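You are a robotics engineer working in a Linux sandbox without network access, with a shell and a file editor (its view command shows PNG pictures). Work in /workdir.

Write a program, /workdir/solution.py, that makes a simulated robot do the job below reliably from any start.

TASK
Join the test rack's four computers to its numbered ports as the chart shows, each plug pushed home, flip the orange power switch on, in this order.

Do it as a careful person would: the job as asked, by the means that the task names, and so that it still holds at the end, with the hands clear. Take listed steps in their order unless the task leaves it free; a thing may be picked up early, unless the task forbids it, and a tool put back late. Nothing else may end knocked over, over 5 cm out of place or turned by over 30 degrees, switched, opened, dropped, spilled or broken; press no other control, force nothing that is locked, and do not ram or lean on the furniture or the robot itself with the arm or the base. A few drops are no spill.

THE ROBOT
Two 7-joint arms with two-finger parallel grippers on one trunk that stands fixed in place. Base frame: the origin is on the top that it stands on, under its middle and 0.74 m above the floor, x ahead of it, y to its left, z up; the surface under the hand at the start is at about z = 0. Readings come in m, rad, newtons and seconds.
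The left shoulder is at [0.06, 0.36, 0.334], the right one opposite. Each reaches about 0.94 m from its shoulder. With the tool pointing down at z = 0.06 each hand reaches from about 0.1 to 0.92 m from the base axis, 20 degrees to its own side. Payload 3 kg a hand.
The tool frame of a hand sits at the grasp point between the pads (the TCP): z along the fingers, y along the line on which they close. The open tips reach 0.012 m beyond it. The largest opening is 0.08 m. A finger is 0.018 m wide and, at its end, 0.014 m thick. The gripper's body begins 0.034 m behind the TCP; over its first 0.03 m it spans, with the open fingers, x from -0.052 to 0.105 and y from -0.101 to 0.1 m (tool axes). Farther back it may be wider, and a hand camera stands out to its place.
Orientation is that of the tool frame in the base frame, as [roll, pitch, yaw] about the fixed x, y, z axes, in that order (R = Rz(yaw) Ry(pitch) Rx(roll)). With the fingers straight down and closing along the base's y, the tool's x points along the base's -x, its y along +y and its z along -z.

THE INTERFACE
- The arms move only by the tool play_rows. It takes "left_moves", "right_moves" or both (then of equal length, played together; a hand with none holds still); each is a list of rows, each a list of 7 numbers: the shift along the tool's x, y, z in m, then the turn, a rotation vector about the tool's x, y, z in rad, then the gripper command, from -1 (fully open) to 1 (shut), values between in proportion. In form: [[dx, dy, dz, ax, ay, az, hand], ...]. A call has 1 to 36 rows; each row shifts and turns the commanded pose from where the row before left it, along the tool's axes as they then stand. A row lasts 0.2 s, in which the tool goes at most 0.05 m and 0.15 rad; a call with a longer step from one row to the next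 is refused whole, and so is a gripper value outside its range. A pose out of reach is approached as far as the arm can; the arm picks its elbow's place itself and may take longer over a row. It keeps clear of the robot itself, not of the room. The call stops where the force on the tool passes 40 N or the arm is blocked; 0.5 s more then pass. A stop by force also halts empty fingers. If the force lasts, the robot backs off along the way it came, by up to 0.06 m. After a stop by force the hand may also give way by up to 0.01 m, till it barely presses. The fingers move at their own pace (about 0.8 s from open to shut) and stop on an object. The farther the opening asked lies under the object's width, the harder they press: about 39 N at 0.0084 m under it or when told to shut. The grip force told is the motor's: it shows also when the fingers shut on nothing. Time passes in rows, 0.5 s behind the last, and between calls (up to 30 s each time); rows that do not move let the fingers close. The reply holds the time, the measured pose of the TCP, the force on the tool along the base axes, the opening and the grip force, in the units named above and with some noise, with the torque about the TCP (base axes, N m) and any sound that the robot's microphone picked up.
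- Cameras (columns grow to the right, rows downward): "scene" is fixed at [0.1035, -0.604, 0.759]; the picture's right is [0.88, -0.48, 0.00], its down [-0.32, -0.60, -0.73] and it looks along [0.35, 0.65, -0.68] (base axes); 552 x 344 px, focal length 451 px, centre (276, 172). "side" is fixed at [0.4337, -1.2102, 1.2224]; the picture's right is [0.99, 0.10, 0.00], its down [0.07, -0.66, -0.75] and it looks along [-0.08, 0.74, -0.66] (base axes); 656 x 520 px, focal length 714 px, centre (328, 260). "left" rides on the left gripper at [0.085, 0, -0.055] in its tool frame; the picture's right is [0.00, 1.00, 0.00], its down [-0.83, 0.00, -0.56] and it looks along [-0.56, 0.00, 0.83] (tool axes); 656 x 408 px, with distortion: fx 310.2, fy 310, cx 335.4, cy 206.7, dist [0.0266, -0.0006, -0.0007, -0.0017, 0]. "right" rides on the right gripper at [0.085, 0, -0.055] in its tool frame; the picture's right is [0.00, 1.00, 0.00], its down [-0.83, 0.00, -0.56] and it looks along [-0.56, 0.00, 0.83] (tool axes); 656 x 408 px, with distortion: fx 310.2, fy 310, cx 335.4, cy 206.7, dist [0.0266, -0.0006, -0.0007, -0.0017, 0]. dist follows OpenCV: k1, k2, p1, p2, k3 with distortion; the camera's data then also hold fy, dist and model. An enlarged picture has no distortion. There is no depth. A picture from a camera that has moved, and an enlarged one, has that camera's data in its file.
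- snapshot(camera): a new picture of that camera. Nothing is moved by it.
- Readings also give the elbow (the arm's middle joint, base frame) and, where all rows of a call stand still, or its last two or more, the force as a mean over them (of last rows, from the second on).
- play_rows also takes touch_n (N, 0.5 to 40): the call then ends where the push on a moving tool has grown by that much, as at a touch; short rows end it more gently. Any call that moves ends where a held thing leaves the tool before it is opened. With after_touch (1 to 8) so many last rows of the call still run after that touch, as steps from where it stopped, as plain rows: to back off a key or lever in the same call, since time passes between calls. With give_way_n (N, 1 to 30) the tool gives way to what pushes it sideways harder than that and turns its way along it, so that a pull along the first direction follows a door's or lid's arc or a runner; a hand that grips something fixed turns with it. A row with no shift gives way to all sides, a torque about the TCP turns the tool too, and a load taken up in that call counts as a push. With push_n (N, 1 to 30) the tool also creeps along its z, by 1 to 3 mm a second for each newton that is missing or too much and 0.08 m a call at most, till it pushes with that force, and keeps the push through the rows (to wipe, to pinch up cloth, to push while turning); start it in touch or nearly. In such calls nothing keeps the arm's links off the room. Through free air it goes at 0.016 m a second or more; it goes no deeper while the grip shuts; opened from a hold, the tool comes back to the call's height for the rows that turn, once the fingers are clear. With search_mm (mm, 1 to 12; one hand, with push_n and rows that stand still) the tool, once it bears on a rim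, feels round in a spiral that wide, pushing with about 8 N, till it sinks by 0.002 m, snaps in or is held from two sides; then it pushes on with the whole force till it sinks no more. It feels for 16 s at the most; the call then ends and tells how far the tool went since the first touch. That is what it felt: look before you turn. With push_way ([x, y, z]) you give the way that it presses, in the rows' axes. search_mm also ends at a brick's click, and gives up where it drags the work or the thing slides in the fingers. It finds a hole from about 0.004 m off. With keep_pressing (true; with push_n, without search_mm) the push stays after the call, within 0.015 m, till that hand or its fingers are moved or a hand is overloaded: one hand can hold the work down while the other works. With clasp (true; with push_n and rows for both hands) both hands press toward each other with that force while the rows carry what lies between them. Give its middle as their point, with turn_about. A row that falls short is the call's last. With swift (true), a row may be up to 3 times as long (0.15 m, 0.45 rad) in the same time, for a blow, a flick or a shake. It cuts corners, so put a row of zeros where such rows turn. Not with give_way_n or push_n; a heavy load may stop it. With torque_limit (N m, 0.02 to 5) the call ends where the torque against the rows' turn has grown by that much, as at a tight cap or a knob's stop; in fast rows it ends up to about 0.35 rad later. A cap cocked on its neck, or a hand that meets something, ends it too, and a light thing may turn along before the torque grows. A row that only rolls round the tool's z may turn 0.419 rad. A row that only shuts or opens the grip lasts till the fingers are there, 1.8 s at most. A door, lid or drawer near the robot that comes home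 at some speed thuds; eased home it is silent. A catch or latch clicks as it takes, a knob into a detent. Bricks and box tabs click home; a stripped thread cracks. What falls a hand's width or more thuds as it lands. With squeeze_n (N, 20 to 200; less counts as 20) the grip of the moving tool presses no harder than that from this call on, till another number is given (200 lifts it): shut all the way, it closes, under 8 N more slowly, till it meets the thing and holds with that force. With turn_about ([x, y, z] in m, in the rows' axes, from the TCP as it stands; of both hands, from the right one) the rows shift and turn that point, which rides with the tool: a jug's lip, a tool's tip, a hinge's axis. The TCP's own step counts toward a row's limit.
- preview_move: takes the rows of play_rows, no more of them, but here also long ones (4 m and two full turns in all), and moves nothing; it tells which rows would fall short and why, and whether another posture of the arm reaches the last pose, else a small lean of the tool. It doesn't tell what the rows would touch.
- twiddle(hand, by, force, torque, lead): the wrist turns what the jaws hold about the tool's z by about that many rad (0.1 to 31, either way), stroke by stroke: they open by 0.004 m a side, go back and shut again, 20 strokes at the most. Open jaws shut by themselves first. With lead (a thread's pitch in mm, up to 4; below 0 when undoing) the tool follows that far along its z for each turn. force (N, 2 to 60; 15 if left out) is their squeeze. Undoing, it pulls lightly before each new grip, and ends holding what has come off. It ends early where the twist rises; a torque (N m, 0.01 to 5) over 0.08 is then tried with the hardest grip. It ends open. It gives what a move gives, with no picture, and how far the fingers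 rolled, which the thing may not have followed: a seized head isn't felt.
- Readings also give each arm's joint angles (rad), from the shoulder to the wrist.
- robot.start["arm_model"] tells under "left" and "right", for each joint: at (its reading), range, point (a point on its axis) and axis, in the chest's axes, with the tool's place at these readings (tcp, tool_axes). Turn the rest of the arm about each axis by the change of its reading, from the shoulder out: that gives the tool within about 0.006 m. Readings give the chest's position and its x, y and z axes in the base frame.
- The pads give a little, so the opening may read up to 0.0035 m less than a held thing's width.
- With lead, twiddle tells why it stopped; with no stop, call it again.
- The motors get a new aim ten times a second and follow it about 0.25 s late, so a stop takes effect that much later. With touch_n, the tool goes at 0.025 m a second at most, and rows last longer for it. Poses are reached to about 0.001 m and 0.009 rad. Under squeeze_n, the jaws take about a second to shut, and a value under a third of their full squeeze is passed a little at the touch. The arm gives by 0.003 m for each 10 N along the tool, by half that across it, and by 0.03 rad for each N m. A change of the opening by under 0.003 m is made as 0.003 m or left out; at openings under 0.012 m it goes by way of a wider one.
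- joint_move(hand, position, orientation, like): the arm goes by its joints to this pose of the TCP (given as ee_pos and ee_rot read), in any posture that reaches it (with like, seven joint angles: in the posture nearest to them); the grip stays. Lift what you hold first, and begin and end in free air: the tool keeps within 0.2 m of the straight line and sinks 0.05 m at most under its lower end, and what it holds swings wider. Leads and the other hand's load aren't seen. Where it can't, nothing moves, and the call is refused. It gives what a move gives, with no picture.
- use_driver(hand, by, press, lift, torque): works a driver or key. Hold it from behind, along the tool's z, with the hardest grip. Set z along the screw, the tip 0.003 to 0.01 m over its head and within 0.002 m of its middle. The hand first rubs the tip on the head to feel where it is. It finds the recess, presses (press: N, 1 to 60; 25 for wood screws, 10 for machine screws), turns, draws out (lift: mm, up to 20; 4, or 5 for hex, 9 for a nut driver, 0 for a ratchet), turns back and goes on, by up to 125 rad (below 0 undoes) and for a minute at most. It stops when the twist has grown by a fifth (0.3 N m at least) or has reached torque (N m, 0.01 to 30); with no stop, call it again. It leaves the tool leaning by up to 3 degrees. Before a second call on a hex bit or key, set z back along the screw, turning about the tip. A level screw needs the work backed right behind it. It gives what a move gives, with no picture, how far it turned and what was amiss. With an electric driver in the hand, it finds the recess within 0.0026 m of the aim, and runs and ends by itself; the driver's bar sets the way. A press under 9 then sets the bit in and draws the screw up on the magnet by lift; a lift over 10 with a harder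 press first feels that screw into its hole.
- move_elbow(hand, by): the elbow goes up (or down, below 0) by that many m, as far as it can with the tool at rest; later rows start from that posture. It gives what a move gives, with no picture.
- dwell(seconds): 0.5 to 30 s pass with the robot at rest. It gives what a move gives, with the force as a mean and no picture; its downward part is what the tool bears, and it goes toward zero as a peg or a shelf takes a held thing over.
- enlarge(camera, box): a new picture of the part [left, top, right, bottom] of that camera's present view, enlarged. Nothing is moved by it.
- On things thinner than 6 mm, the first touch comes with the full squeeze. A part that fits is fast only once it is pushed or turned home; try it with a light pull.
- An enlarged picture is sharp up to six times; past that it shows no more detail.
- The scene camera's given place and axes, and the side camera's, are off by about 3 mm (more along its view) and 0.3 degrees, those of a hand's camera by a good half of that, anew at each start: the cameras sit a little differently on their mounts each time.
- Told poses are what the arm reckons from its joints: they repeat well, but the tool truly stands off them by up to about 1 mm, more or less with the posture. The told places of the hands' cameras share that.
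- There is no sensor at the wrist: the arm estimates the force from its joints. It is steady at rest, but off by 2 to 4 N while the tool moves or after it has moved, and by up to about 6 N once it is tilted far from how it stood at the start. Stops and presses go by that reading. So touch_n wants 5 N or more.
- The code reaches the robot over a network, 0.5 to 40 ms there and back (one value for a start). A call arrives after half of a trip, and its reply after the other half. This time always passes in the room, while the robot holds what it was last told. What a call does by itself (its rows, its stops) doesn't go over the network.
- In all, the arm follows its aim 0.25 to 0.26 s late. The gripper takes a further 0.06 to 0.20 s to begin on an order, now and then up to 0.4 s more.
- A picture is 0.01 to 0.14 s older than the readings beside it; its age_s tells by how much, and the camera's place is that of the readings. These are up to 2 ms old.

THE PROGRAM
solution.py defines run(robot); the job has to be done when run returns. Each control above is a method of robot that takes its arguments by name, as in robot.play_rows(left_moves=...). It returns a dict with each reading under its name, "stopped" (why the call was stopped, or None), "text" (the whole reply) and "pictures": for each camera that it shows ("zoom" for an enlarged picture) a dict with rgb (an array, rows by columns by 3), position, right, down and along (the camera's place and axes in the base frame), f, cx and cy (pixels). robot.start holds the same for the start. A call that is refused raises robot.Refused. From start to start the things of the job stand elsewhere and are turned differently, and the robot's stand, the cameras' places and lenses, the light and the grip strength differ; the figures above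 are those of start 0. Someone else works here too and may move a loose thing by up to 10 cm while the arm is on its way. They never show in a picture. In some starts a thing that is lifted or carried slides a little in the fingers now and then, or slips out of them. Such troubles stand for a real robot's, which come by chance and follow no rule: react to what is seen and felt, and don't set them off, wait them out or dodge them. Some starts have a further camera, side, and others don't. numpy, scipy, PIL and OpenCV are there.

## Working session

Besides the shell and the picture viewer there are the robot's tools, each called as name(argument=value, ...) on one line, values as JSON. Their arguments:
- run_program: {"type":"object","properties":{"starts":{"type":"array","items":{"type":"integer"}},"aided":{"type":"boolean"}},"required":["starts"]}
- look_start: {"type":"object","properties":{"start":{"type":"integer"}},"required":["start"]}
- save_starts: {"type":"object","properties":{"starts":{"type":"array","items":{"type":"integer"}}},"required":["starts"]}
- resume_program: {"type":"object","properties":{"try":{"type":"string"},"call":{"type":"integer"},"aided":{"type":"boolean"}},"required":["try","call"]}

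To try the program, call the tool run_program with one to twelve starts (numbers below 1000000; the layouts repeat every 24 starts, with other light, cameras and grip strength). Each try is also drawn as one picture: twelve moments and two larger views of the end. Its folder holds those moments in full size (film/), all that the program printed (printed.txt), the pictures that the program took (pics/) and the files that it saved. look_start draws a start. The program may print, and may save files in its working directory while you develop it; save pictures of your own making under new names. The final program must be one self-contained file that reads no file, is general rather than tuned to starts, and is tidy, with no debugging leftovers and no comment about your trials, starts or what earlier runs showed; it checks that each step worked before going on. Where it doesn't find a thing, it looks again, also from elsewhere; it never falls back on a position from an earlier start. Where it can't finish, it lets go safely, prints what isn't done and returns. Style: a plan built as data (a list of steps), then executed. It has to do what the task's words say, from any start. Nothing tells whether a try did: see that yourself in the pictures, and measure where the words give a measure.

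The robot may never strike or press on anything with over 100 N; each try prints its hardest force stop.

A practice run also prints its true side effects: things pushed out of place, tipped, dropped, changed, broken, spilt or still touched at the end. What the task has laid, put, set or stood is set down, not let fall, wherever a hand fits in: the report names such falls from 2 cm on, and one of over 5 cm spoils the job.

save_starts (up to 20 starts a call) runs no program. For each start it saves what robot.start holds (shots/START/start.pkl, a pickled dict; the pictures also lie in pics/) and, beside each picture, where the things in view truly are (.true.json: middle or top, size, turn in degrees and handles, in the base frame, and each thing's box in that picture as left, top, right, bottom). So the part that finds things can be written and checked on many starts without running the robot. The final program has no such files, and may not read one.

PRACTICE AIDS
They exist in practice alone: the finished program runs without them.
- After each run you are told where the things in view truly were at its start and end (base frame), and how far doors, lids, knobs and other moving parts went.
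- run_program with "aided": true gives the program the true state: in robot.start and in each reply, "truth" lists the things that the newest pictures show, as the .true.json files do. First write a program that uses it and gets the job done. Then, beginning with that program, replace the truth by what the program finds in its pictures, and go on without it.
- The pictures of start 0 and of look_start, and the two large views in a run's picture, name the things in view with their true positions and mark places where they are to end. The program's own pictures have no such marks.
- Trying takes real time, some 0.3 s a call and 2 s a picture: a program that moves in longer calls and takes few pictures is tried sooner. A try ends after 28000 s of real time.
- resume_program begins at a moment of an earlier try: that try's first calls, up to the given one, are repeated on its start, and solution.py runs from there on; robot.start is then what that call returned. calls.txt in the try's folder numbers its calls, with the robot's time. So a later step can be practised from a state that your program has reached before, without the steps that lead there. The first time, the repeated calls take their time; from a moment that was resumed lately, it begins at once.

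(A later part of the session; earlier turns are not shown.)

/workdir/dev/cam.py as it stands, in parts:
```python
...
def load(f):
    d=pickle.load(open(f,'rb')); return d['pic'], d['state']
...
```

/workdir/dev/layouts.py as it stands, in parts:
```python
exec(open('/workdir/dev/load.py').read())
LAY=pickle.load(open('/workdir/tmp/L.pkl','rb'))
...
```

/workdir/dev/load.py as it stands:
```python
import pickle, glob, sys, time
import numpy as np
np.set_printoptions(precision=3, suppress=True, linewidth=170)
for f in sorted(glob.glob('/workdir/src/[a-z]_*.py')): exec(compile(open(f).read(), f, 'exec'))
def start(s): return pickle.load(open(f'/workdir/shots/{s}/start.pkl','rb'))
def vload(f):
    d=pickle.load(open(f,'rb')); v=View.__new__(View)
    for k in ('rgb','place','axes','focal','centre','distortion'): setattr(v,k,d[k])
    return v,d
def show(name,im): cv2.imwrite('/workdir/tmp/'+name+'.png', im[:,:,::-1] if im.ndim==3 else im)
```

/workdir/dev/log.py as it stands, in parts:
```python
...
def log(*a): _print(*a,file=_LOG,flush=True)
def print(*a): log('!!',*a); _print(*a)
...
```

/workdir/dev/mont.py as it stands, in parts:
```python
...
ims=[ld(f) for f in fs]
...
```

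```bash
cd /workdir/runs/014_start0; sed -n 143,346p log.txt | cut -c1-330
```

```text
> seat blue 8 G(sk-0.2 t0.25 r-0.12 a-7 o29)
  143 r play_ 354.5 -81.2 61.0 F 1 -1 1 w12.9  
  PIC v017_seat b(366,-81,48|1,92) b(267,-17,6|73,90) g(227,-21,6|81,90) g(184,-13,6|81,90) r(207,140,6|-108,90) r(164,143,6|-106,90) y(305,154,6|-82,90) y(262,126,6|-81,90)
< held_plug [[ 0.3875 -0.0803  0.0488] rot[0.031 0.02  0.014]]
  144 r play_ 363.4 -80.4 58.8 F 0 -4 1 w12.7  
  145 r play_ 379.0 -80.4 58.3 F -2 -2 -1 w12.7  
  146 r play_ 381.2 -80.4 58.9 F 0 -3 -0 w12.7  TOUCH
  151 r play_ 393.6 -80.8 61.1 F -1 -4 -1 w12.7  STOP stopped in row 3 (right hand): it sank and bears again, or is held from two sides; the commanded pose is now t the right tool went since the first touch: [0.0105, -0.0003, 0.0022] heard: snap
  152 r play_ 393.6 -80.8 61.1 F -1 -4 -1 w12.7  
  153 r play_ 393.6 -80.8 61.1 F 0 -4 -1 w17.8  
  154 r play_ 393.2 -80.7 83.0 F 0 -2 -3 w17.8  
  155 r play_ 367.9 -81.3 87.6 F 1 -2 -0 w17.8  
> plug_in blue 7
  158 r joint 314.9 64.1 270.1 F 2 -2 -2 w17.8 [0.3, 0.1, 0.6, 2.1, 0.3, 1.2, 0.8] 
  159 r play_ 314.6 64.4 270.3 F 1 -2 -2 w80.0  
  PIC v018_loose_plugs b(405,-81,48|0,90) b(269,-5,6|69,90) g(227,-21,6|81,90) g(184,-13,6|81,90) r(207,140,6|-108,90) r(164,143,6|-106,90) y(305,154,6|-82,90) y(262,126,6|-81,90)
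< loose_plugs [r(206,140|-108|0.96) r(164,142|-106|0.95) y(304,155|-81|0.94) y(261,126|-81|0.89) g(228,-21|82|0.94) g(185,-15|81|0.94) b(269,-6|70|0.97)]
< best_way [1.271 right G(sk0.0 t0.05 r0.00 a-3 o25) [. .]]
> take b(269,-6|70|0.97) G(sk0.0 t0.05 r0.00 a-3 o25) .
  161 r play_ 314.6 64.4 270.3 F 1 -2 -2 w25.0  
  163 r joint 268.2 -8.6 73.4 F 2 -2 1 w25.0 [1.0, 0.2, 0.0, 2.7, -0.0, 0.2, -0.2] 
  PIC v019_take b(405,-81,48|0,90) b(269,-5,6|69,90) g(227,-21,6|81,90) g(184,-13,6|81,90) r(207,140,6|-108,90) r(164,143,6|-106,90) y(305,154,6|-82,90) y(262,126,6|-81,90)
  164 r play_ 266.5 -7.8 45.7 F 1 -2 3 w25.0  
  165 r play_ 266.4 -7.9 30.0 F 2 -2 2 w25.0  
  167 r play_ 266.9 -7.1 16.8 F 2 -1 1 w25.0  
  168 r play_ 266.9 -7.1 16.7 F 2 -1 1 w13.1  
  170 r play_ 267.2 -7.6 73.6 F 1 -1 -2 w13.1  
  172 r joint 353.4 -15.0 74.1 F 0 -1 2 w13.1 [1.0, 0.3, -0.1, 2.6, -0.0, 0.3, 0.9] 
  172 r play_ 353.7 -14.9 58.3 F 2 -3 2 w13.1  
> seat blue 7 G(sk0.0 t0.05 r0.00 a-3 o25)
  173 r play_ 353.6 -15.1 58.5 F 2 -3 3 w13.1  
  PIC v020_seat b(405,-81,48|0,90) b(357,-15,48|0,90) g(227,-21,6|81,90) g(184,-13,6|81,90) r(207,140,6|-108,90) r(164,143,6|-106,90) y(305,154,6|-82,90) y(262,126,6|-81,90)
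< held_plug [[ 0.3785 -0.0148  0.0486] rot[-0.005  0.04   0.014]]
  174 r play_ 369.6 -14.7 55.6 F 0 -3 -2 w13.1  
  175 r play_ 386.1 -14.6 56.2 F -1 -2 1 w13.1  
  177 r play_ 390.6 -14.9 57.0 F -1 -4 0 w13.1  TOUCH
  180 r play_ 400.9 -15.0 58.0 F -2 -3 -0 w13.1  STOP stopped in row 3 (right hand): it sank and bears again, or is held from two sides; the commanded pose is now t the right tool went since the first touch: [0.0098, -0.0003, 0.001] heard: snap
  181 r play_ 400.9 -15.0 58.0 F -2 -3 -0 w13.1  
  182 r play_ 400.9 -15.0 58.0 F -1 -3 -1 w18.1  
  184 r play_ 400.7 -15.0 79.1 F 1 -2 -0 w18.1  
  184 r play_ 375.4 -15.3 85.2 F 2 -1 -1 w18.1  
> plug_in yellow 1
  186 r joint 315.0 64.6 270.2 F 1 -2 -1 w18.1 [0.3, 0.1, 0.6, 2.1, 0.3, 1.2, 0.8] 
  188 r play_ 315.1 64.6 270.3 F 1 -2 -1 w80.0  
  PIC v021_loose_plugs b(405,-15,48|0,91) b(405,-81,48|0,90) g(227,-20,6|81,90) g(184,-13,6|81,90) r(207,140,6|-108,90) r(164,143,6|-106,90) y(305,154,6|-82,90) y(262,126,6|-81,90)
< loose_plugs [r(207,139|-108|0.95) r(164,141|-106|0.95) y(305,154|-81|0.94) y(261,126|-81|0.90) g(185,-15|82|0.95) g(180,-28|-117|0.80)]
< best_way [1.514 right G(sk0.0 t0.25 r0.00 a-3 o25 REV) [. .]]
< best_way [1.480 right G(sk0.0 t0.05 r0.00 a-3 o25 REV) [. .]]
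> take y(305,154|-81|0.94) G(sk0.0 t0.25 r0.00 a-3 o25 REV) .
  190 r play_ 315.1 64.6 270.3 F 1 -2 -1 w25.5  
  193 r joint 304.3 158.6 73.6 F 0 -2 2 w25.5 [1.4, 0.6, -0.2, 2.0, -0.0, 0.8, -0.5] 
  PIC v022_take b(405,-15,48|0,91) b(405,-81,48|0,90) g(227,-20,6|81,90) g(184,-13,6|81,90) r(207,140,6|-108,90) r(164,143,6|-106,90) y(305,154,6|-82,90) y(262,126,6|-81,90)
  194 r play_ 304.6 158.3 46.3 F -0 -1 3 w25.5  
  195 r play_ 303.7 158.2 30.3 F 1 -1 2 w25.5  
  196 r play_ 303.9 158.4 16.2 F 1 -1 3 w25.5  
  197 r play_ 303.9 158.5 16.5 F 2 -1 2 w13.0  
  199 r play_ 304.6 158.4 73.4 F 1 -2 -2 w13.0  
  201 r joint 350.7 211.0 73.9 F -0 -3 -0 w13.0 [1.2, 0.6, -0.1, 1.9, -0.3, 0.5, -1.7] 
  202 r play_ 350.6 211.6 58.3 F -0 -3 1 w13.0  
> seat yellow 1 G(sk0.0 t0.25 r0.00 a-3 o25 REV)
  203 r play_ 350.5 211.6 58.5 F -0 -2 1 w13.0  
  PIC v023_seat b(405,-15,48|0,91) b(405,-81,48|0,90) g(227,-20,6|81,90) g(184,-13,6|81,90) r(207,140,6|-107,90) r(164,143,6|-106,90) y(356,211,48|0,92) y(261,131,6|-80,90)
< held_plug [[0.3794 0.2119 0.0497] rot[-0.004 -0.18   0.013]]
  204 r play_ 364.6 211.1 62.3 F 1 -2 -0 w13.0  
  205 r play_ 381.7 211.1 61.6 F -3 -1 -0 w13.0  
  206 r play_ 388.9 211.3 62.1 F -0 -2 -1 w13.0  
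  219 r play_ 394.4 211.4 63.0 F -1 -2 2 w13.0  STOP stopped in row 3 (right hand): it sank and bears again, or is held from two sides; the commanded pose is now t the right tool went since the first touch: [0.003, 0.0001, 0.0003]
  220 r play_ 394.2 211.3 62.9 F 1 -0 -0 w13.0  TOUCH
!! plug yellow into jack 1: the yellow plug did not go home
> let_go
  221 r play_ 394.4 210.9 65.9 F 8 7 -19 w13.1  
  223 r joint 376.1 205.5 70.3 F 1 -2 1 w0.0 [1.0, 0.7, 0.1, 1.8, -0.2, 0.6, -1.7] STOP stopped (right hand): the held thing left the tool; the commanded pose is now the measured one
!! letting go: the arm was stopped on its way
> plug_in yellow 1
  227 r joint 314.3 64.5 269.9 F 1 -0 -2 w0.0 [0.3, 0.1, 0.6, 2.1, 0.3, 1.2, 0.8] 
  228 r play_ 314.5 64.5 269.8 F 1 0 -1 w80.0  
  PIC v024_loose_plugs b(405,-15,48|0,91) b(405,-81,48|0,90) g(227,-20,6|81,90) g(184,-13,6|81,90) r(207,139,6|-106,90) r(164,143,6|-105,90) y(385,183,6|-36,90) y(262,127,6|-78,90)
< loose_plugs [r(164,142|-106|0.95) r(207,139|-105|0.95) y(385,184|-36|0.98) y(262,127|-79|0.89) g(185,-14|81|0.94) g(180,-28|-117|0.81)]
< best_way [4.928 right G(sk0.4 t0.45 r0.00 a-3 o33 REV) [. .]]
< best_way [1.468 right G(sk0.0 t0.05 r0.00 a-3 o25 REV) [. .]]
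> take y(262,127|-79|0.89) G(sk0.0 t0.05 r0.00 a-3 o25 REV) .
  230 r play_ 314.5 64.5 269.8 F 1 0 -1 w25.1  
  233 r joint 261.1 129.9 74.0 F 2 -2 1 w25.1 [1.2, 0.4, -0.1, 2.3, -0.0, 0.5, -0.6] 
  PIC v025_take b(405,-15,48|0,91) b(405,-81,48|0,90) g(227,-20,6|81,90) g(184,-13,6|81,90) r(207,139,6|-106,90) r(164,143,6|-105,90) y(385,183,6|-36,90) y(262,127,6|-78,90)
  234 r play_ 260.7 128.9 46.6 F -0 -2 2 w25.1  
  235 r play_ 260.8 129.0 30.5 F 3 -1 3 w25.1  
  237 r play_ 260.5 128.9 16.1 F 2 1 1 w25.1  
  238 r play_ 260.5 129.0 16.3 F 2 1 2 w13.1  
  239 r play_ 260.7 128.1 74.1 F 2 -2 -1 w13.1  
  242 r joint 350.6 211.9 74.2 F 1 -2 1 w12.6 [1.2, 0.6, -0.1, 1.9, -0.0, 0.6, -2.0] 
  243 r play_ 350.4 212.0 58.7 F -0 -3 1 w12.6  
> seat yellow 1 G(sk0.0 t0.05 r0.00 a-3 o25 REV)
  243 r play_ 350.1 211.2 58.4 F -0 -2 1 w12.6  
  PIC v026_seat b(405,-15,48|0,91) b(405,-81,48|0,90) g(227,-20,6|81,90) g(184,-13,6|81,90) r(207,139,6|-106,90) r(164,143,6|-105,90) y(386,182,6|-44,90) y(354,211,41|0,120)
< held_plug [[0.3744 0.2116 0.0533] rot[ 0.003 -0.5    0.014]]
!! plug yellow into jack 1: the yellow plug sits badly in the fingers
> let_go
  244 r play_ 350.4 211.6 73.5 F 1 -2 -1 w12.6  
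  247 r joint 260.5 129.2 73.9 F 2 -1 2 w12.6 [1.2, 0.4, -0.0, 2.3, -0.0, 0.5, -0.6] 
  249 r play_ 260.6 129.1 36.3 F 0 -3 3 w12.6  
  250 r play_ 260.8 128.7 31.1 F 0 -3 1 w12.6  TOUCH
  251 r play_ 260.7 128.7 31.0 F 0 -3 1 w20.5  
  252 r play_ 261.2 129.2 73.6 F 1 -2 -2 w20.5  
> plug_in yellow 1
  255 r joint 314.5 65.1 270.4 F 1 -0 -2 w20.5 [0.3, 0.1, 0.6, 2.1, 0.3, 1.2, 0.8] 
  256 r play_ 314.5 65.0 270.1 F 0 -0 -1 w80.0  
  PIC v027_loose_plugs b(405,-15,48|0,91) b(405,-81,48|0,90) g(227,-20,6|81,90) g(184,-13,6|81,90) r(207,140,6|-105,90) r(164,143,6|-105,90) y(386,181,6|-44,90) y(263,123,6|-77,92)
< loose_plugs [r(207,139|-105|0.96) r(164,142|-105|0.96) y(384,182|-44|0.98) y(262,123|-75|0.92) g(185,-15|82|0.94) g(180,-28|-116|0.81)]
< best_way [inf None None None]
< best_way [1.454 right G(sk0.0 t0.05 r0.00 a-3 o25 REV) [. .]]
> take y(262,123|-75|0.92) G(sk0.0 t0.05 r0.00 a-3 o25 REV) .
  258 r play_ 314.5 65.0 270.1 F 0 -0 -1 w24.4  
  261 r joint 262.2 126.0 73.7 F 1 -2 3 w24.4 [1.2, 0.4, -0.0, 2.3, -0.0, 0.5, -0.6] 
  PIC v028_take b(405,-15,48|0,91) b(405,-81,48|0,90) g(227,-20,6|81,90) g(184,-13,6|81,90) r(207,140,6|-105,90) r(164,143,6|-105,90) y(386,181,6|-44,90) y(263,123,6|-77,92)
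  262 r play_ 261.3 124.6 46.4 F 2 -1 0 w24.4  
  263 r play_ 260.8 124.8 30.3 F 2 -2 2 w24.4  
  265 r play_ 261.5 124.9 16.6 F 2 -1 3 w24.4  
  266 r play_ 261.5 124.9 16.7 F 2 -1 3 w13.1  
  267 r play_ 261.5 124.2 73.8 F 0 -1 -1 w13.1  
  270 r joint 350.7 210.8 74.1 F 0 -2 -0 w13.1 [1.2, 0.6, -0.1, 1.9, 0.0, 0.6, -2.0] 
  270 r play_ 350.4 211.2 59.0 F 1 -1 1 w13.1  
> seat yellow 1 G(sk0.0 t0.05 r0.00 a-3 o25 REV)
  271 r play_ 350.4 211.0 59.0 F 1 -2 1 w13.1  
  PIC v029_seat b(405,-15,48|0,91) b(405,-81,48|0,90) g(227,-20,6|81,90) g(184,-13,6|81,90) r(207,140,6|-105,90) r(164,143,6|-105,90) y(386,181,6|-44,90) y(353,211,49|0,92)
< held_plug [[0.3766 0.2115 0.05  ] rot[ 0.006 -0.06   0.014]]
  272 r play_ 366.7 212.1 58.1 F 0 -2 1 w13.1  
  273 r play_ 382.8 212.0 57.4 F -0 -1 -1 w13.1  
  275 r play_ 389.9 212.3 57.7 F -2 -1 1 w13.1  
  278 r play_ 397.9 211.4 59.5 F -2 -2 1 w13.1  STOP stopped in row 3 (right hand): it sank and bears again, or is held from two sides; the commanded pose is now t the right tool went since the first touch: [0.0081, -0.0006, 0.0014]
  279 r play_ 393.2 211.7 59.4 F -4 -3 2 w13.1  TOUCH
!! plug yellow into jack 1: the yellow plug did not go home
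> let_go
  280 r play_ 394.2 211.2 66.8 F 1 4 -14 w13.3  
  283 r joint 261.6 125.2 74.0 F 2 -1 -1 w13.1 [1.2, 0.4, -0.0, 2.3, -0.0, 0.5, -0.6] 
  284 r play_ 261.5 124.9 36.0 F -0 -2 2 w13.1  
  286 r play_ 261.6 125.4 21.7 F 1 -2 0 w13.1  TOUCH
  287 r play_ 261.6 125.4 21.6 F 1 -2 0 w21.1  
  289 r play_ 261.4 124.6 73.8 F 2 -2 -2 w21.1  
> plug_in yellow 1
  292 r joint 314.9 64.6 270.2 F 2 0 -3 w21.1 [0.3, 0.1, 0.6, 2.1, 0.3, 1.2, 0.8] 
  293 r play_ 314.8 64.7 270.1 F 2 0 -3 w79.7  
  PIC v030_loose_plugs b(405,-15,48|0,91) b(405,-81,48|0,90) g(227,-20,6|81,90) g(184,-13,6|81,90) r(207,140,6|-105,90) r(164,143,6|-105,90) y(388,179,6|-45,90) y(263,122,6|-74,90)
< loose_plugs [r(207,139|-106|0.96) r(164,142|-105|0.95) y(387,180|-45|0.99) y(263,122|-73|0.89) g(185,-14|81|0.94) g(180,-28|-116|0.81)]
< best_way [inf None None None]
< best_way [1.444 right G(sk0.0 t0.05 r0.00 a-3 o25 REV) [. .]]
> take y(263,122|-73|0.89) G(sk0.0 t0.05 r0.00 a-3 o25 REV) .
  295 r play_ 314.8 64.7 270.1 F 2 0 -3 w25.1  
  298 r joint 262.1 125.1 73.9 F 1 -1 1 w25.1 [1.2, 0.4, -0.0, 2.3, -0.0, 0.5, -0.7] 
  PIC v031_take b(405,-15,48|0,91) b(405,-81,48|0,90) g(227,-20,6|81,90) g(184,-13,6|81,90) r(207,140,6|-105,90) r(164,143,6|-105,90) y(388,179,6|-45,90) y(263,122,6|-74,90)
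  299 r play_ 261.8 124.8 46.2 F -0 -3 2 w25.1  
  300 r play_ 261.6 124.8 30.0 F 1 -2 1 w25.1  
  301 r play_ 261.9 125.0 15.9 F 1 -2 1 w25.1  
  302 r play_ 261.9 125.0 16.0 F 1 -2 1 w13.1  
  304 r play_ 261.6 124.3 73.8 F 1 -1 -1 w13.1  
  306 r joint 350.4 211.1 73.9 F -1 -2 0 w13.1 [1.2, 0.6, -0.1, 1.9, -0.0, 0.6, -2.0] 
  307 r play_ 350.2 211.3 59.1 F 0 -2 -1 w13.1  
> seat yellow 1 G(sk0.0 t0.05 r0.00 a-3 o25 REV)
  308 r play_ 350.1 211.0 58.9 F 1 -1 -1 w13.1  
  PIC v032_seat b(405,-15,48|0,91) b(405,-81,48|0,90) g(227,-20,6|81,90) g(184,-13,6|81,90) r(207,140,6|-105,90) r(164,143,6|-105,90) y(387,179,6|-44,90) y(354,211,49|0,93)
< held_plug [[0.3776 0.2113 0.0506] rot[-0.003 -0.1    0.014]]
  309 r play_ 366.7 212.1 59.4 F 0 -2 -0 w13.1  
  310 r play_ 381.8 211.5 58.0 F 2 -1 1 w13.1  
  312 r play_ 389.3 212.0 58.6 F -2 -2 -0 w13.1  TOUCH
  315 r play_ 396.5 211.5 59.7 F -2 -3 0 w13.1  STOP stopped in row 3 (right hand): it sank and bears again, or is held from two sides; the commanded pose is now t the right tool went since the first touch: [0.0072, -0.0007, 0.0013]
  316 r play_ 393.0 211.3 60.1 F -6 -3 1 w13.1  TOUCH
!! plug yellow into jack 1: the yellow plug did not go home
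> let_go
  317 r play_ 394.0 210.5 67.8 F 1 5 -13 w13.3  
  320 r joint 261.4 125.5 73.9 F 1 1 1 w13.0 [1.2, 0.4, -0.1, 2.3, -0.0, 0.5, -0.7] 
  321 r play_ 260.8 125.6 36.5 F 2 0 1 w13.0  
  323 r play_ 261.3 125.7 22.3 F 0 -1 2 w13.0  TOUCH
  325 r play_ 261.3 125.3 22.6 F 0 -1 1 w21.1  
  326 r play_ 261.2 125.5 74.0 F 2 -1 -2 w21.1  
> plug_in yellow 1
  329 r joint 314.1 64.9 270.3 F 2 1 -1 w21.1 [0.3, 0.1, 0.6, 2.1, 0.3, 1.2, 0.8] 
  330 r play_ 314.2 65.0 270.2 F 2 1 -1 w80.0  
  PIC v033_loose_plugs b(405,-15,48|0,91) b(405,-81,48|0,90) g(227,-20,6|81,90) g(184,-13,6|81,90) r(207,140,6|-105,90) r(165,143,6|-105,90) y(388,178,6|-44,90) y(265,119,6|-72,90)
< loose_plugs [r(164,143|-105|0.96) r(207,140|-106|0.95) y(387,180|-44|0.98) y(265,120|-71|0.89) g(184,-14|82|0.93) g(180,-27|-116|0.81)]
< best_way [inf None None None]
< best_way [1.435 right G(sk0.0 t0.05 r0.00 a-3 o25 REV) [. .]]
> take y(265,120|-71|0.89) G(sk0.0 t0.05 r0.00 a-3 o25 REV) .
  332 r play_ 314.2 65.0 270.2 F 2 1 -1 w24.4  
  335 r joint 264.0 122.6 74.1 F 1 -2 2 w24.4 [1.2, 0.4, -0.0, 2.3, -0.0, 0.5, -0.7] 
  PIC v034_take b(405,-15,48|0,91) b(405,-81,48|0,90) g(227,-20,6|81,90) g(184,-13,6|81,90) r(207,140,6|-105,90) r(165,143,6|-105,90) y(388,178,6|-44,90) y(265,119,6|-72,90)
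  336 r play_ 263.2 121.3 46.5 F 2 -1 1 w24.4  
  337 r play_ 263.1 121.5 30.7 F 1 -2 2 w24.4  
  339 r play_ 263.5 120.9 16.6 F 0 -3 2 w24.4  
  340 r play_ 263.6 120.9 16.6 F 1 -3 2 w13.1  
  341 r play_ 263.3 120.4 73.8 F -0 -3 -2 w13.1  
  344 r joint 351.1 211.2 74.2 F -1 -2 1 w13.1 [1.2, 0.6, -0.1, 1.9, -0.0, 0.6, -2.0] 
  345 r play_ 351.1 210.9 58.8 F 1 -2 1 w13.1  
> seat yellow 1 G(sk0.0 t0.05 r0.00 a-3 o25 REV)
  345 r play_ 350.8 210.7 58.7 F 1 -2 1 w13.1  
  PIC v035_seat b(405,-15,48|0,91) b(405,-81,48|0,90) g(227,-20,6|81,90) g(184,-13,6|81,90) r(207,140,6|-105,90) r(165,143,6|-105,90) y(388,178,6|-43,90) y(353,211,48|0,90)
< held_plug [[0.3767 0.211  0.0488] rot[ 0.001 -0.04   0.014]]
  347 r play_ 366.7 212.0 58.9 F 0 -2 -1 w13.1  
  349 r play_ 381.9 212.7 59.2 F 0 -3 -1 w13.1  
  350 r play_ 390.0 212.3 58.5 F -2 -0 -1 w13.1  
  354 r play_ 397.6 211.3 59.6 F -2 -4 1 w13.1  STOP stopped in row 3 (right hand): it sank and bears again, or is held from two sides; the commanded pose is now t the right tool went since the first touch: [0.0076, -0.0007, 0.0014]
  355 r play_ 395.4 211.2 59.6 F -3 -4 -0 w13.1  TOUCH
!! plug yellow into jack 1: the yellow plug did not go home
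> let_go
  356 r play_ 395.9 210.9 64.1 F 4 4 -20 w13.3  
  357 r joint 378.9 205.5 73.9 F 0 -2 -1 w0.0 [1.1, 0.7, -0.0, 1.8, 0.0, 0.7, -1.9] STOP stopped (right hand): the held thing left the tool; the commanded pose is now the measured one
```

```bash
cd /workdir; cat dev/mont.py; cat > dev/vm.py <<'E'
import sys
exec(open('/workdir/dev/load.py').read())
out=sys.argv[1]; cols=int(sys.argv[2]); ims=[]
for f in sys.argv[3:]:
    v,d=vload(f); im=cv2.resize(v.rgb,(656,408)).copy(); cv2.putText(im,f.split('/')[-2][3:]+' '+f.split('/')[-1][:-4],(5,18),0,0.55,(255,255,255),1); ims.append(im)
while len(ims)%cols: ims.append(ims[0]*0)
show(out,np.vstack([np.hstack(ims[i:i+cols]) for i in range(0,len(ims),cols)]))
E
python dev/vm.py m 2 runs/014_start0/v0{17,20,23,26,29,32}_seat.pkl
```

```text
import sys, numpy as np, pickle
from PIL import Image, ImageDraw
out, cols, *fs = sys.argv[1:]
cols=int(cols)
def ld(f):
    if f.endswith('pkl'):
        d=pickle.load(open(f,'rb')); return Image.fromarray(d['rgb'] if 'rgb' in d else d['pic']['rgb'])
    return Image.open(f).convert('RGB')
ims=[ld(f) for f in fs]
w=max(i.width for i in ims); h=max(i.height for i in ims)
rows=(len(ims)+cols-1)//cols
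M=Image.new('RGB',(w*cols,h*rows))
for k,(i,f) in enumerate(zip(ims,fs)):
    ImageDraw.Draw(i).text((3,3),'/'.join(f.split('/')[-2:]),fill=(255,255,0))
    M.paste(i,((k%cols)*w,(k//cols)*h))
M.save(out)
```

View /workdir/tmp/m.png

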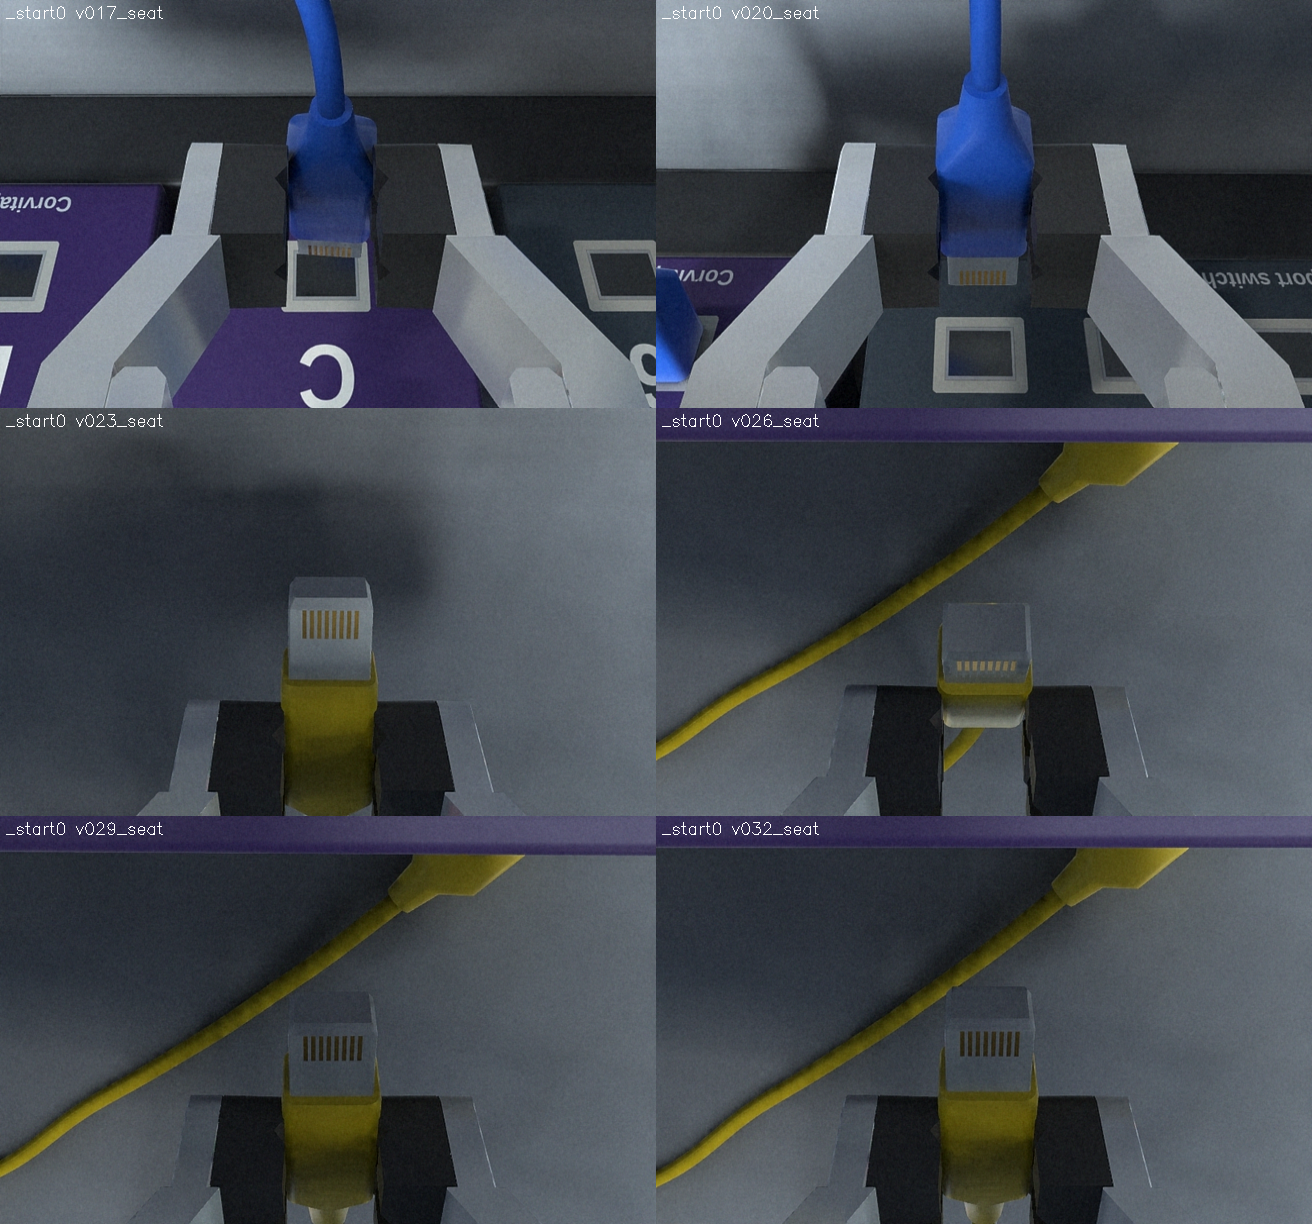

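```bash
cd /workdir/runs; for s in 2 14; do echo == $s; python - <<E
import re
L=open('014_start$s/log.txt').read().split('\n')
for i,l in enumerate(L):
    if l.startswith('< find_rack'): print(l)
    if l.startswith('> seat'):
        print(l)
        col=l.split()[2][0]
        for k in L[i+1:i+12]:
            if k.startswith('>'): break
            if 'PIC' in k: print('    ',k.split()[1],[t for t in k.split() if t.startswith(col+'(') and int(t.split('|')[0].split(',')[-1])>20])
            elif 'play_' in k and ('TOUCH' in k or 'STOP' in k): print('  ',re.sub('STOP.*the right tool went','',k)[:150])
            elif k.startswith(('<','!')): print('    ',k[:100])
            elif 'w1' in k and k is L[i+1]: print('  ',k)
E
done
```

```text
== 2
< find_rack Rack(416.0,64.8,0.0096)
< find_rack Rack(416.5,65.1,0.0075)
> seat blue 8 G(sk0.0 t0.05 r0.00 a-3 o25)
     148 r play_ 355.6 -81.3 58.6 F -0 1 1 w13.2  
     v016_seat ['b(358,-81,49|1,91)']
     < held_plug [[ 0.3793 -0.0807  0.05  ] rot[-0.01   0.02   0.008]]
     152 r play_ 388.7 -81.8 54.6 F -1 -0 -1 w13.2  TOUCH
     157 r play_ 402.4 -81.2 58.1 F -2 1 -1 w13.2   since the first touch: [0.0136, 0.0007, 0.0037] heard: snap
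     !! plug blue into jack 8: the blue plug did not go home
> seat blue 8 G(sk0.0 t0.05 r0.00 a-3 o25)
     188 r play_ 355.9 -81.3 58.6 F 0 2 2 w13.2  
     v019_seat ['b(358,-81,49|1,90)']
     < held_plug [[ 0.3796 -0.0808  0.0496] rot[-0.007  0.04   0.008]]
     191 r play_ 388.2 -81.3 54.0 F -2 1 1 w13.2  TOUCH
     197 r play_ 402.0 -81.6 58.0 F -2 1 -0 w13.2   since the first touch: [0.0136, -0.0002, 0.0041] heard: snap
     !! plug blue into jack 8: the blue plug did not go home
> seat blue 8 G(sk0.0 t0.05 r0.00 a-3 o25)
     229 r play_ 355.5 -81.6 58.5 F 2 1 0 w13.2  
     v022_seat ['b(358,-82,48|1,90)']
     < held_plug [[ 0.3798 -0.081   0.049 ] rot[-0.007  0.04   0.008]]
     232 r play_ 387.8 -81.2 54.5 F -1 -1 -1 w13.2  TOUCH
     237 r play_ 401.3 -81.3 58.4 F -1 2 -1 w13.2   since the first touch: [0.0135, -0.0002, 0.0038] heard: snap
     !! plug blue into jack 8: the blue plug did not go home
> seat blue 8 G(sk0.0 t0.05 r0.00 a-3 o25)
     268 r play_ 355.6 -81.1 58.4 F 2 2 1 w13.2  
     v025_seat ['b(359,-81,48|1,90)']
     < held_plug [[ 0.3799 -0.0806  0.049 ] rot[-0.009  0.04   0.008]]
     271 r play_ 388.0 -81.5 54.8 F -1 0 -1 w13.2  TOUCH
     277 r play_ 401.6 -81.2 58.6 F -0 0 -1 w13.2   since the first touch: [0.0136, 0.0001, 0.0039] heard: snap
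     !! plug blue into jack 8: the blue plug did not go home
> seat blue 8 G(sk0.0 t0.05 r0.00 a-3 o25)
     308 r play_ 355.8 -81.3 58.9 F -1 0 2 w13.2  
     v028_seat ['b(359,-81,48|1,90)']
     < held_plug [[ 0.38   -0.0809  0.0497] rot[-0.015  0.02   0.008]]
     311 r play_ 388.3 -80.8 55.2 F -2 -0 -1 w13.2  TOUCH
     317 r play_ 402.0 -81.5 58.7 F -4 0 0 w13.2   since the first touch: [0.0135, -0.0003, 0.0037] heard: snap
> seat blue 7 G(sk0.0 t0.05 r0.00 a-3 o25)
     338 r play_ 354.8 -15.5 58.6 F 0 2 0 w13.2  
     v031_seat ['b(405,-81,48|0,90)', 'b(358,-15,48|1,90)']
     < held_plug [[ 0.3798 -0.0151  0.0491] rot[-0.009  0.02   0.008]]
     341 r play_ 388.3 -15.1 55.6 F -2 0 1 w13.2  TOUCH
     347 r play_ 402.0 -15.2 58.5 F -4 1 0 w13.2   since the first touch: [0.0134, 0.0, 0.003] heard: snap
> seat yellow 1 G(sk0.0 t0.05 r0.00 a-3 o25 REV)
     370 r play_ 353.7 210.1 58.1 F 2 1 -0 w13.2  
     v034_seat ['y(357,210,48|0,90)']
     < held_plug [[0.3817 0.2102 0.0484] rot[ 0.009 -0.02   0.008]]
     373 r play_ 389.9 211.2 59.1 F -0 -0 1 w13.2  TOUCH
     376 r play_ 397.0 211.1 59.3 F -3 1 2 w13.2   since the first touch: [0.0073, -0.0002, 0.0007]
     377 r play_ 392.3 211.1 59.7 F -6 -1 1 w13.2  TOUCH
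     !! plug yellow into jack 1: the yellow plug did not go home
> seat yellow 1 G(sk0.0 t0.05 r0.00 a-3 o25 REV)
     409 r play_ 353.6 210.8 58.3 F 0 -0 -0 w13.2  
     v037_seat ['y(357,211,48|0,90)']
     < held_plug [[0.382  0.2111 0.0486] rot[ 0.008 -0.04   0.008]]
     412 r play_ 389.0 211.2 58.8 F -1 2 -2 w13.2  TOUCH
     415 r play_ 396.6 211.0 59.9 F -2 1 0 w13.2   since the first touch: [0.0065, 0.0, 0.0004]
     416 r play_ 394.3 210.8 59.9 F -4 0 2 w13.2  TOUCH
     !! plug yellow into jack 1: the yellow plug did not go home
> seat yellow 1 G(sk0.0 t0.05 r0.00 a-3 o25 REV)
     440 r play_ 353.1 210.7 58.2 F -0 2 0 w13.2  
     v040_seat ['y(357,211,48|0,90)']
     < held_plug [[0.3814 0.2107 0.0491] rot[ 0.007 -0.04   0.008]]
     444 r play_ 390.2 211.2 59.1 F -2 0 1 w13.2  TOUCH
     446 r play_ 396.2 210.8 59.7 F -1 1 -0 w13.2   since the first touch: [0.0059, -0.0003, 0.0007]
     448 r play_ 393.9 210.9 59.9 F -5 -3 3 w13.2  TOUCH
     !! plug yellow into jack 1: the yellow plug did not go home
> seat yellow 1 G(sk0.0 t0.25 r0.00 a-7 o25)
     474 r play_ 353.4 210.9 58.6 F 1 -1 2 w12.9  
     v043_seat ['y(362,211,48|0,90)']
     < held_plug None
     !! plug yellow into jack 1: the yellow plug's contacts do not show
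> seat yellow 1 G(sk0.0 t0.25 r0.00 a-7 o25)
     498 r play_ 353.3 210.6 58.3 F 0 1 -1 w13.2  
     v046_seat ['y(361,211,48|0,89)']
     < held_plug None
     !! plug yellow into jack 1: the yellow plug's contacts do not show
> seat yellow 1 G(sk0.0 t0.25 r0.00 a-7 o25)
     522 r play_ 353.7 210.7 58.8 F 1 2 -0 w13.2  
     v049_seat ['y(362,211,49|0,89)']
     < held_plug None
     !! plug yellow into jack 1: the yellow plug's contacts do not show
> seat yellow 1 G(sk0.0 t0.45 r0.00 a-3 o25)
     546 r play_ 353.9 210.6 58.8 F 2 1 2 w13.2  
     v052_seat ['y(359,211,48|0,89)']
     < held_plug None
     !! plug yellow into jack 1: the yellow plug's contacts do not show
> seat yellow 1 G(sk0.0 t0.45 r0.00 a-3 o25)
     570 r play_ 353.7 210.7 58.7 F 1 1 1 w13.2  
     v055_seat ['y(359,211,48|1,90)']
     < held_plug None
     !! plug yellow into jack 1: the yellow plug's contacts do not show
> seat yellow 2 G(sk0.0 t0.45 r0.00 a-3 o25)
     595 r play_ 354.1 144.6 58.9 F 1 0 -2 w13.2  
     v058_seat ['y(360,145,48|0,90)']
     < held_plug None
     !! plug yellow into jack 2: the yellow plug's contacts do not show
> seat yellow 2 G(sk0.0 t0.45 r0.00 a-3 o25)
     620 r play_ 354.0 144.7 58.3 F 2 1 -1 w13.2  
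     v061_seat ['y(360,145,48|0,89)']
     < held_plug None
     !! plug yellow into jack 2: the yellow plug's contacts do not show
> seat yellow 2 G(sk0.0 t0.45 r0.00 a-3 o25)
     645 r play_ 354.1 144.5 59.0 F -1 1 0 w12.9  
     v064_seat ['y(360,145,48|1,90)']
     < held_plug None
     !! plug yellow into jack 2: the yellow plug's contacts do not show
> seat yellow 2 G(sk0.0 t0.45 r0.00 a-3 o25)
     669 r play_ 353.8 144.2 59.3 F -0 3 -1 w13.2  
     v067_seat ['y(360,144,49|0,90)']
     < held_plug None
     !! plug yellow into jack 2: the yellow plug's contacts do not show
> seat yellow 2 G(sk0.0 t0.45 r0.00 a-3 o25)
     694 r play_ 353.9 144.3 58.6 F -1 3 1 w13.2  
     v070_seat ['y(360,144,48|1,90)']
     < held_plug None
     !! plug yellow into jack 2: the yellow plug's contacts do not show
> seat yellow 2 G(sk0.0 t0.45 r0.00 a-3 o25)
     719 r play_ 353.5 144.3 58.8 F 1 1 0 w13.2  
     v073_seat ['y(359,144,48|0,90)']
     < held_plug None
     !! plug yellow into jack 2: the yellow plug's contacts do not show
> seat yellow 2 G(sk0.0 t0.45 r0.00 a-3 o25)
     744 r play_ 353.8 144.4 58.4 F 2 2 0 w13.2  
     v076_seat ['y(360,145,48|0,90)']
     < held_plug None
     !! plug yellow into jack 2: the yellow plug's contacts do not show
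> seat yellow 2 G(sk0.0 t0.45 r0.00 a-3 o25)
     769 r play_ 353.9 144.4 58.9 F 2 0 -1 w13.2  
     v079_seat ['y(359,145,48|0,91)']
     < held_plug None
     !! plug yellow into jack 2: the yellow plug's contacts do not show
> seat green 9 G(sk0.0 t0.05 r0.00 a-3 o25)
     795 r play_ 355.5 -150.2 58.7 F 2 0 0 w13.2  
     v082_seat ['g(359,-150,48|1,86)']
     < held_plug None
     !! plug green into jack 9: the green plug's contacts do not show
> seat green 9 G(sk0.0 t0.05 r0.00 a-3 o25)
     821 r play_ 355.8 -150.9 58.8 F 1 -0 0 w13.2  
     v085_seat ['g(359,-151,49|0,90)']
     < held_plug [[ 0.3802 -0.1505  0.0501] rot[-0.003  0.04   0.008]]
     824 r play_ 387.2 -150.5 53.4 F 0 1 -1 w13.2  TOUCH
     830 r play_ 401.1 -151.2 57.7 F -2 0 -1 w13.2   since the first touch: [0.0137, -0.0005, 0.0043] heard: snap
     !! plug green into jack 9: the green plug did not go home
> seat green 9 G(sk0.0 t0.05 r0.00 a-3 o25)
     857 r play_ 356.0 -150.0 58.2 F -0 1 0 w13.2  
     v088_seat ['g(358,-150,48|1,90)']
     < held_plug [[ 0.379  -0.1496  0.0488] rot[-0.007  0.02   0.008]]
     !! plug green into jack 9: the green plug sits badly in the fingers
> seat green 9 G(sk0.0 t0.05 r0.00 a-3 o25)
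     883 r play_ 355.9 -150.2 58.4 F -0 2 1 w13.2  
     v091_seat ['g(357,-150,51|1,95)']
     < held_plug [[ 0.3789 -0.1498  0.0536] rot[ 0.044 -0.06   0.009]]
     !! plug green into jack 9: the green plug sits badly in the fingers
> seat green 9 G(sk0.0 t0.05 r0.00 a-3 o25)
     909 r play_ 356.2 -150.3 58.8 F 1 -0 2 w13.2  
     v094_seat ['g(357,-150,51|0,94)']
     < held_plug [[ 0.3788 -0.15    0.0533] rot[-0.057 -0.02   0.007]]
     !! plug green into jack 9: the green plug sits badly in the fingers
> seat green 9 G(sk0.0 t0.05 r0.00 a-3 o25)
     935 r play_ 355.8 -150.5 58.4 F -0 2 -0 w13.2  
     v097_seat ['g(357,-151,51|1,95)']
     < held_plug [[ 0.3789 -0.15    0.0537] rot[-0.004 -0.06   0.007]]
     938 r play_ 390.8 -150.9 51.9 F -2 -0 -2 w13.2  TOUCH
     944 r play_ 404.1 -151.2 54.8 F -1 1 -1 w13.2   since the first touch: [0.0132, -0.0002, 0.0028] heard: snap
> seat green 4 G(sk0.0 t0.05 r0.00 a-3 o25)
     965 r play_ 354.1 80.4 58.1 F 1 -1 0 w13.2  
     v100_seat ['g(404,-151,48|0,91)', 'g(357,81,48|1,90)']
     < held_plug [[0.3792 0.081  0.0488] rot[-0.009  0.02   0.008]]
     969 r play_ 388.4 81.4 54.8 F -2 1 -1 w13.2  TOUCH
     975 r play_ 401.7 80.2 58.6 F -2 0 0 w13.2   since the first touch: [0.0133, -0.0008, 0.0034] heard: snap
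> seat red 0 G(sk0.0 t0.25 r0.00 a-3 o25 REV)
     999 r play_ 352.7 279.6 58.6 F 2 -1 -0 w13.2  
     v103_seat ['r(359,280,48|-1,90)']
     < held_plug [[0.3832 0.2795 0.0498] rot[-0.002 -0.14   0.007]]
     1003 r play_ 387.9 280.4 60.8 F -0 -1 2 w13.2  TOUCH
     1009 r play_ 392.8 281.4 62.6 F -2 0 0 w13.2   since the first touch: [0.0038, 0.0003, 0.0009]
     1011 r play_ 391.1 281.5 63.0 F -4 -1 4 w13.2  TOUCH
     !! plug red into jack 0: the red plug did not go home
> seat red 0 G(sk0.0 t0.25 r0.00 a-3 o25 REV)
     1043 r play_ 352.8 279.9 58.5 F 1 2 0 w13.2  
     v106_seat ['r(358,280,49|-1,90)']
     < held_plug [[0.3827 0.2798 0.0501] rot[-0.004 -0.16   0.007]]
     1054 r play_ 393.4 281.5 62.4 F -2 1 2 w13.2   since the first touch: [0.0047, 0.0012, 0.0018]
     1055 r play_ 393.1 281.3 62.4 F -3 -0 1 w13.2  TOUCH
     !! plug red into jack 0: the red plug did not go home
> seat red 0 G(sk0.0 t0.25 r0.00 a-3 o25 REV)
     1087 r play_ 353.0 279.7 58.4 F 0 3 0 w13.2  
     v109_seat ['r(359,280,48|-1,90)']
     < held_plug [[0.3836 0.2794 0.0494] rot[-0.031 -0.14   0.005]]
     1098 r play_ 392.8 280.9 63.2 F -3 -2 1 w12.9   since the first touch: [0.0044, 0.0006, 0.0012]
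     1099 r play_ 391.5 280.9 62.9 F -3 -1 0 w12.9  TOUCH
     !! plug red into jack 0: the red plug did not go home
> seat red 0 G(sk0.0 t0.25 r0.00 a-3 o25 REV)
     1132 r play_ 352.8 279.9 58.6 F 0 1 -1 w13.2  
     v112_seat ['r(359,280,48|0,90)']
     < held_plug [[0.3833 0.28   0.0498] rot[ 0.005 -0.16   0.008]]
     1143 r play_ 392.7 281.3 62.7 F -3 -0 1 w12.9   since the first touch: [0.003, 0.0004, -0.0005]
     !! plug red into jack 0: the red plug did not go home
> seat red 0 G(sk0.0 t0.25 r0.00 a-3 o25 REV)
     1175 r play_ 352.6 280.0 58.7 F 0 2 0 w12.9  
     v115_seat ['r(358,280,48|0,90)']
     < held_plug [[0.3828 0.2801 0.0497] rot[ 0.001 -0.16   0.007]]
     1186 r play_ 393.3 280.7 63.5 F -1 -0 -1 w12.9   since the first touch: [0.0046, 0.0004, 0.0021]
     1187 r play_ 391.0 280.4 63.7 F -4 -1 2 w12.9  TOUCH
     !! plug red into jack 0: the red plug did not go home
> seat red 0 G(sk0.0 t0.25 r0.00 a-3 o25 REV)
     1220 r play_ 352.9 279.8 59.1 F -1 2 1 w13.2  
     v118_seat ['r(358,280,48|0,90)']
     < held_plug [[0.3831 0.2798 0.0502] rot[ 0.001 -0.16   0.007]]
     1230 r play_ 393.4 281.3 62.8 F -3 -1 3 w12.9   since the first touch: [0.0047, 0.0008, 0.002]
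     1232 r play_ 391.2 281.0 63.2 F -4 1 2 w13.2  TOUCH
     !! plug red into jack 0: the red plug did not go home
> seat red 0 G(sk0.0 t0.25 r0.00 a-3 o25 REV)
     1263 r play_ 352.9 279.7 58.8 F 1 2 -2 w13.2  
     v121_seat ['r(358,280,48|0,90)']
     < held_plug [[0.3829 0.2796 0.0493] rot[ 0.001 -0.14   0.007]]
     1267 r play_ 388.4 280.3 61.1 F -2 3 0 w13.2  TOUCH
     1274 r play_ 393.8 281.2 63.0 F 0 2 -2 w12.9   since the first touch: [0.0053, 0.0009, 0.0019]
     1276 r play_ 393.5 281.0 62.9 F 0 -0 -0 w12.9  TOUCH
     !! plug red into jack 0: the red plug did not go home
> seat red 6 G(sk0.0 t0.05 r0.00 a-3 o25 REV)
     1311 r play_ 355.0 16.3 58.5 F -0 1 -2 w13.2  
     v124_seat ['r(358,17,48|0,90)']
     < held_plug [[0.382  0.0164 0.049 ] rot[ 0.003 -0.02   0.007]]
     1315 r play_ 389.7 17.5 57.7 F 1 2 -1 w13.2  TOUCH
     1319 r play_ 402.3 16.9 59.1 F -2 -1 -2 w13.2   since the first touch: [0.0125, -0.0006, 0.0014] heard: snap
== 14
< find_rack Rack(415.5,15.1,0.0001)
< find_rack Rack(415.1,14.7,0.0000)
> seat yellow 1 G(sk0.0 t0.05 r0.00 a-3 o25 REV)
     259 r play_ 353.2 160.2 58.5 F -2 1 -0 w13.1  
     v022_seat ['y(357,160,48|-1,90)']
     < held_plug [[0.381  0.16   0.0484] rot[ 0.009 -0.04   0.   ]]
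     269 r play_ 396.6 161.8 60.1 F -3 0 -3 w13.1   since the first touch: [0.0048, 0.0001, 0.0003]
     270 r play_ 394.3 161.5 60.0 F -6 -1 1 w13.0  TOUCH
     !! plug yellow into jack 1: the yellow plug did not go home
> seat blue 8 G(sk0.0 t0.05 r-0.12 a-3 o25)
     528 r play_ 352.7 -131.5 59.3 F -1 -0 -0 w13.0  
     v040_seat ['b(356,-131,47|0,90)']
     < held_plug [[ 0.378  -0.1312  0.0475] rot[ 0.081  0.02  -0.001]]
     531 r play_ 388.3 -130.1 57.1 F -3 -0 -1 w13.0  TOUCH
     536 r play_ 401.9 -130.2 60.3 F -3 1 -0 w13.0   since the first touch: [0.0135, -0.0001, 0.0029] heard: snap
> seat blue 7 G(sk0.0 t0.05 r0.00 a-3 o25)
     574 r play_ 352.9 -65.2 58.3 F -2 1 -2 w13.1  
     v044_seat ['b(405,-131,48|0,90)', 'b(356,-65,48|0,90)']
     < held_plug [[ 0.3783 -0.065   0.0484] rot[-0.005  0.02   0.   ]]
     581 r play_ 401.8 -65.0 58.4 F -3 2 -1 w13.1   since the first touch: [0.0096, 0.0003, 0.0008] heard: snap
> seat green 9 G(sk0.0 t0.05 r0.00 a-3 o25)
     817 r play_ 352.8 -200.2 58.4 F -0 0 -1 w13.1  
     v073_seat ['g(355,-200,48|1,90)']
     < held_plug [[ 0.3769 -0.2     0.0484] rot[-0.008  0.04   0.   ]]
     820 r play_ 390.6 -200.8 57.2 F -2 -0 1 w13.1  TOUCH
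     824 r play_ 402.8 -200.9 58.2 F -2 1 -2 w13.1   since the first touch: [0.0109, 0.0001, 0.001] heard: snap
> seat green 4 G(sk0.0 t0.05 r0.00 a-3 o25)
     845 r play_ 353.2 30.4 58.2 F -2 0 1 w13.1  
     v076_seat ['g(405,-201,48|0,90)', 'g(356,30,48|1,90)']
     < held_plug [[0.3786 0.0308 0.0484] rot[-0.002  0.04   0.   ]]
     851 r play_ 401.5 30.8 57.3 F -3 1 0 w13.1   since the first touch: [0.0095, -0.0003, 0.0005] heard: snap
```

```bash
cd /workdir; ls -lt dev | head -40; grep -n "enlarge" runs/014_start0/calls.txt | head -20; sed -n 1,5p runs/014_start0/calls.txt | cut -c1-200; grep -l "resume\|shots/" dev/*.py
```

```text
total 132
-rw-r--r-- 1 agent agent  411 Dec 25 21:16 vm.py
-rwxr-xr-x 1 agent agent  153 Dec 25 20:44 build.sh
-rw-r--r-- 1 agent agent 3883 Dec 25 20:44 log.py
-rw-r--r-- 1 agent agent 1138 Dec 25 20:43 t_plan.py
-rw-r--r-- 1 agent agent 1590 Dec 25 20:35 layouts.py
-rw-r--r-- 1 agent agent 1006 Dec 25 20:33 t_plug.py
-rw-r--r-- 1 agent agent  550 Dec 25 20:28 load.py
-rw-r--r-- 1 agent agent  608 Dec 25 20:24 mont.py
-rw-r--r-- 1 agent agent 3341 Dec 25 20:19 e11.py
-rw-r--r-- 1 agent agent 1411 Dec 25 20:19 rec.py
-rw-r--r-- 1 agent agent  750 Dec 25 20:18 t_cal.py
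-rw-r--r-- 1 agent agent 1812 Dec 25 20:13 f1.py
-rw-r--r-- 1 agent agent 2922 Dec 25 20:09 e10.py
-rw-r--r-- 1 agent agent 1643 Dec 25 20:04 e9.py
-rw-r--r-- 1 agent agent 2320 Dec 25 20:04 lib1.py
-rw-r--r-- 1 agent agent 1114 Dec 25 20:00 k1.py
-rw-r--r-- 1 agent agent 1911 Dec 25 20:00 kin.py
-rw-r--r-- 1 agent agent  645 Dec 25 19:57 top.py
-rw-r--r-- 1 agent agent 3048 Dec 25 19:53 e8.py
-rw-r--r-- 1 agent agent  583 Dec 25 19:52 m5.py
-rw-r--r-- 1 agent agent  310 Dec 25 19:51 e7.py
-rw-r--r-- 1 agent agent 1031 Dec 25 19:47 e6.py
-rw-r--r-- 1 agent agent 1649 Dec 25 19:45 e5.py
-rw-r--r-- 1 agent agent  822 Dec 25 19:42 m4.py
-rw-r--r-- 1 agent agent 1319 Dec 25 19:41 e4.py
-rw-r--r-- 1 agent agent 3864 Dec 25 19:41 lib0.py
-rw-r--r-- 1 agent agent 2369 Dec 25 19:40 m3.py
-rw-r--r-- 1 agent agent 1941 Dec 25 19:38 e3.py
-rw-r--r-- 1 agent agent  807 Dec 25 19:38 m2.py
-rw-r--r-- 1 agent agent  600 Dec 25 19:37 m1.py
-rw-r--r-- 1 agent agent 1084 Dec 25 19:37 cam.py
-rw-r--r-- 1 agent agent 1454 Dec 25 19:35 e2.py
-rw-r--r-- 1 agent agent  860 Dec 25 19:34 e1.py
8:8 10.9 s enlarge
9:9 10.9 s enlarge
10:10 11.0 s enlarge
97:97 142.8 s enlarge
120:120 173.2 s enlarge
143:143 202.8 s enlarge
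165:165 243.5 s enlarge
186:186 271.2 s enlarge
212:212 307.8 s enlarge
238:238 345.3 s enlarge
315:315 468.9 s enlarge
1 2.0 s play_rows
2 3.1 s play_rows
3 4.4 s joint_move
4 7.6 s joint_move
5 7.6 s snapshot
dev/f1.py
dev/k1.py
dev/load.py
dev/t_cal.py
```

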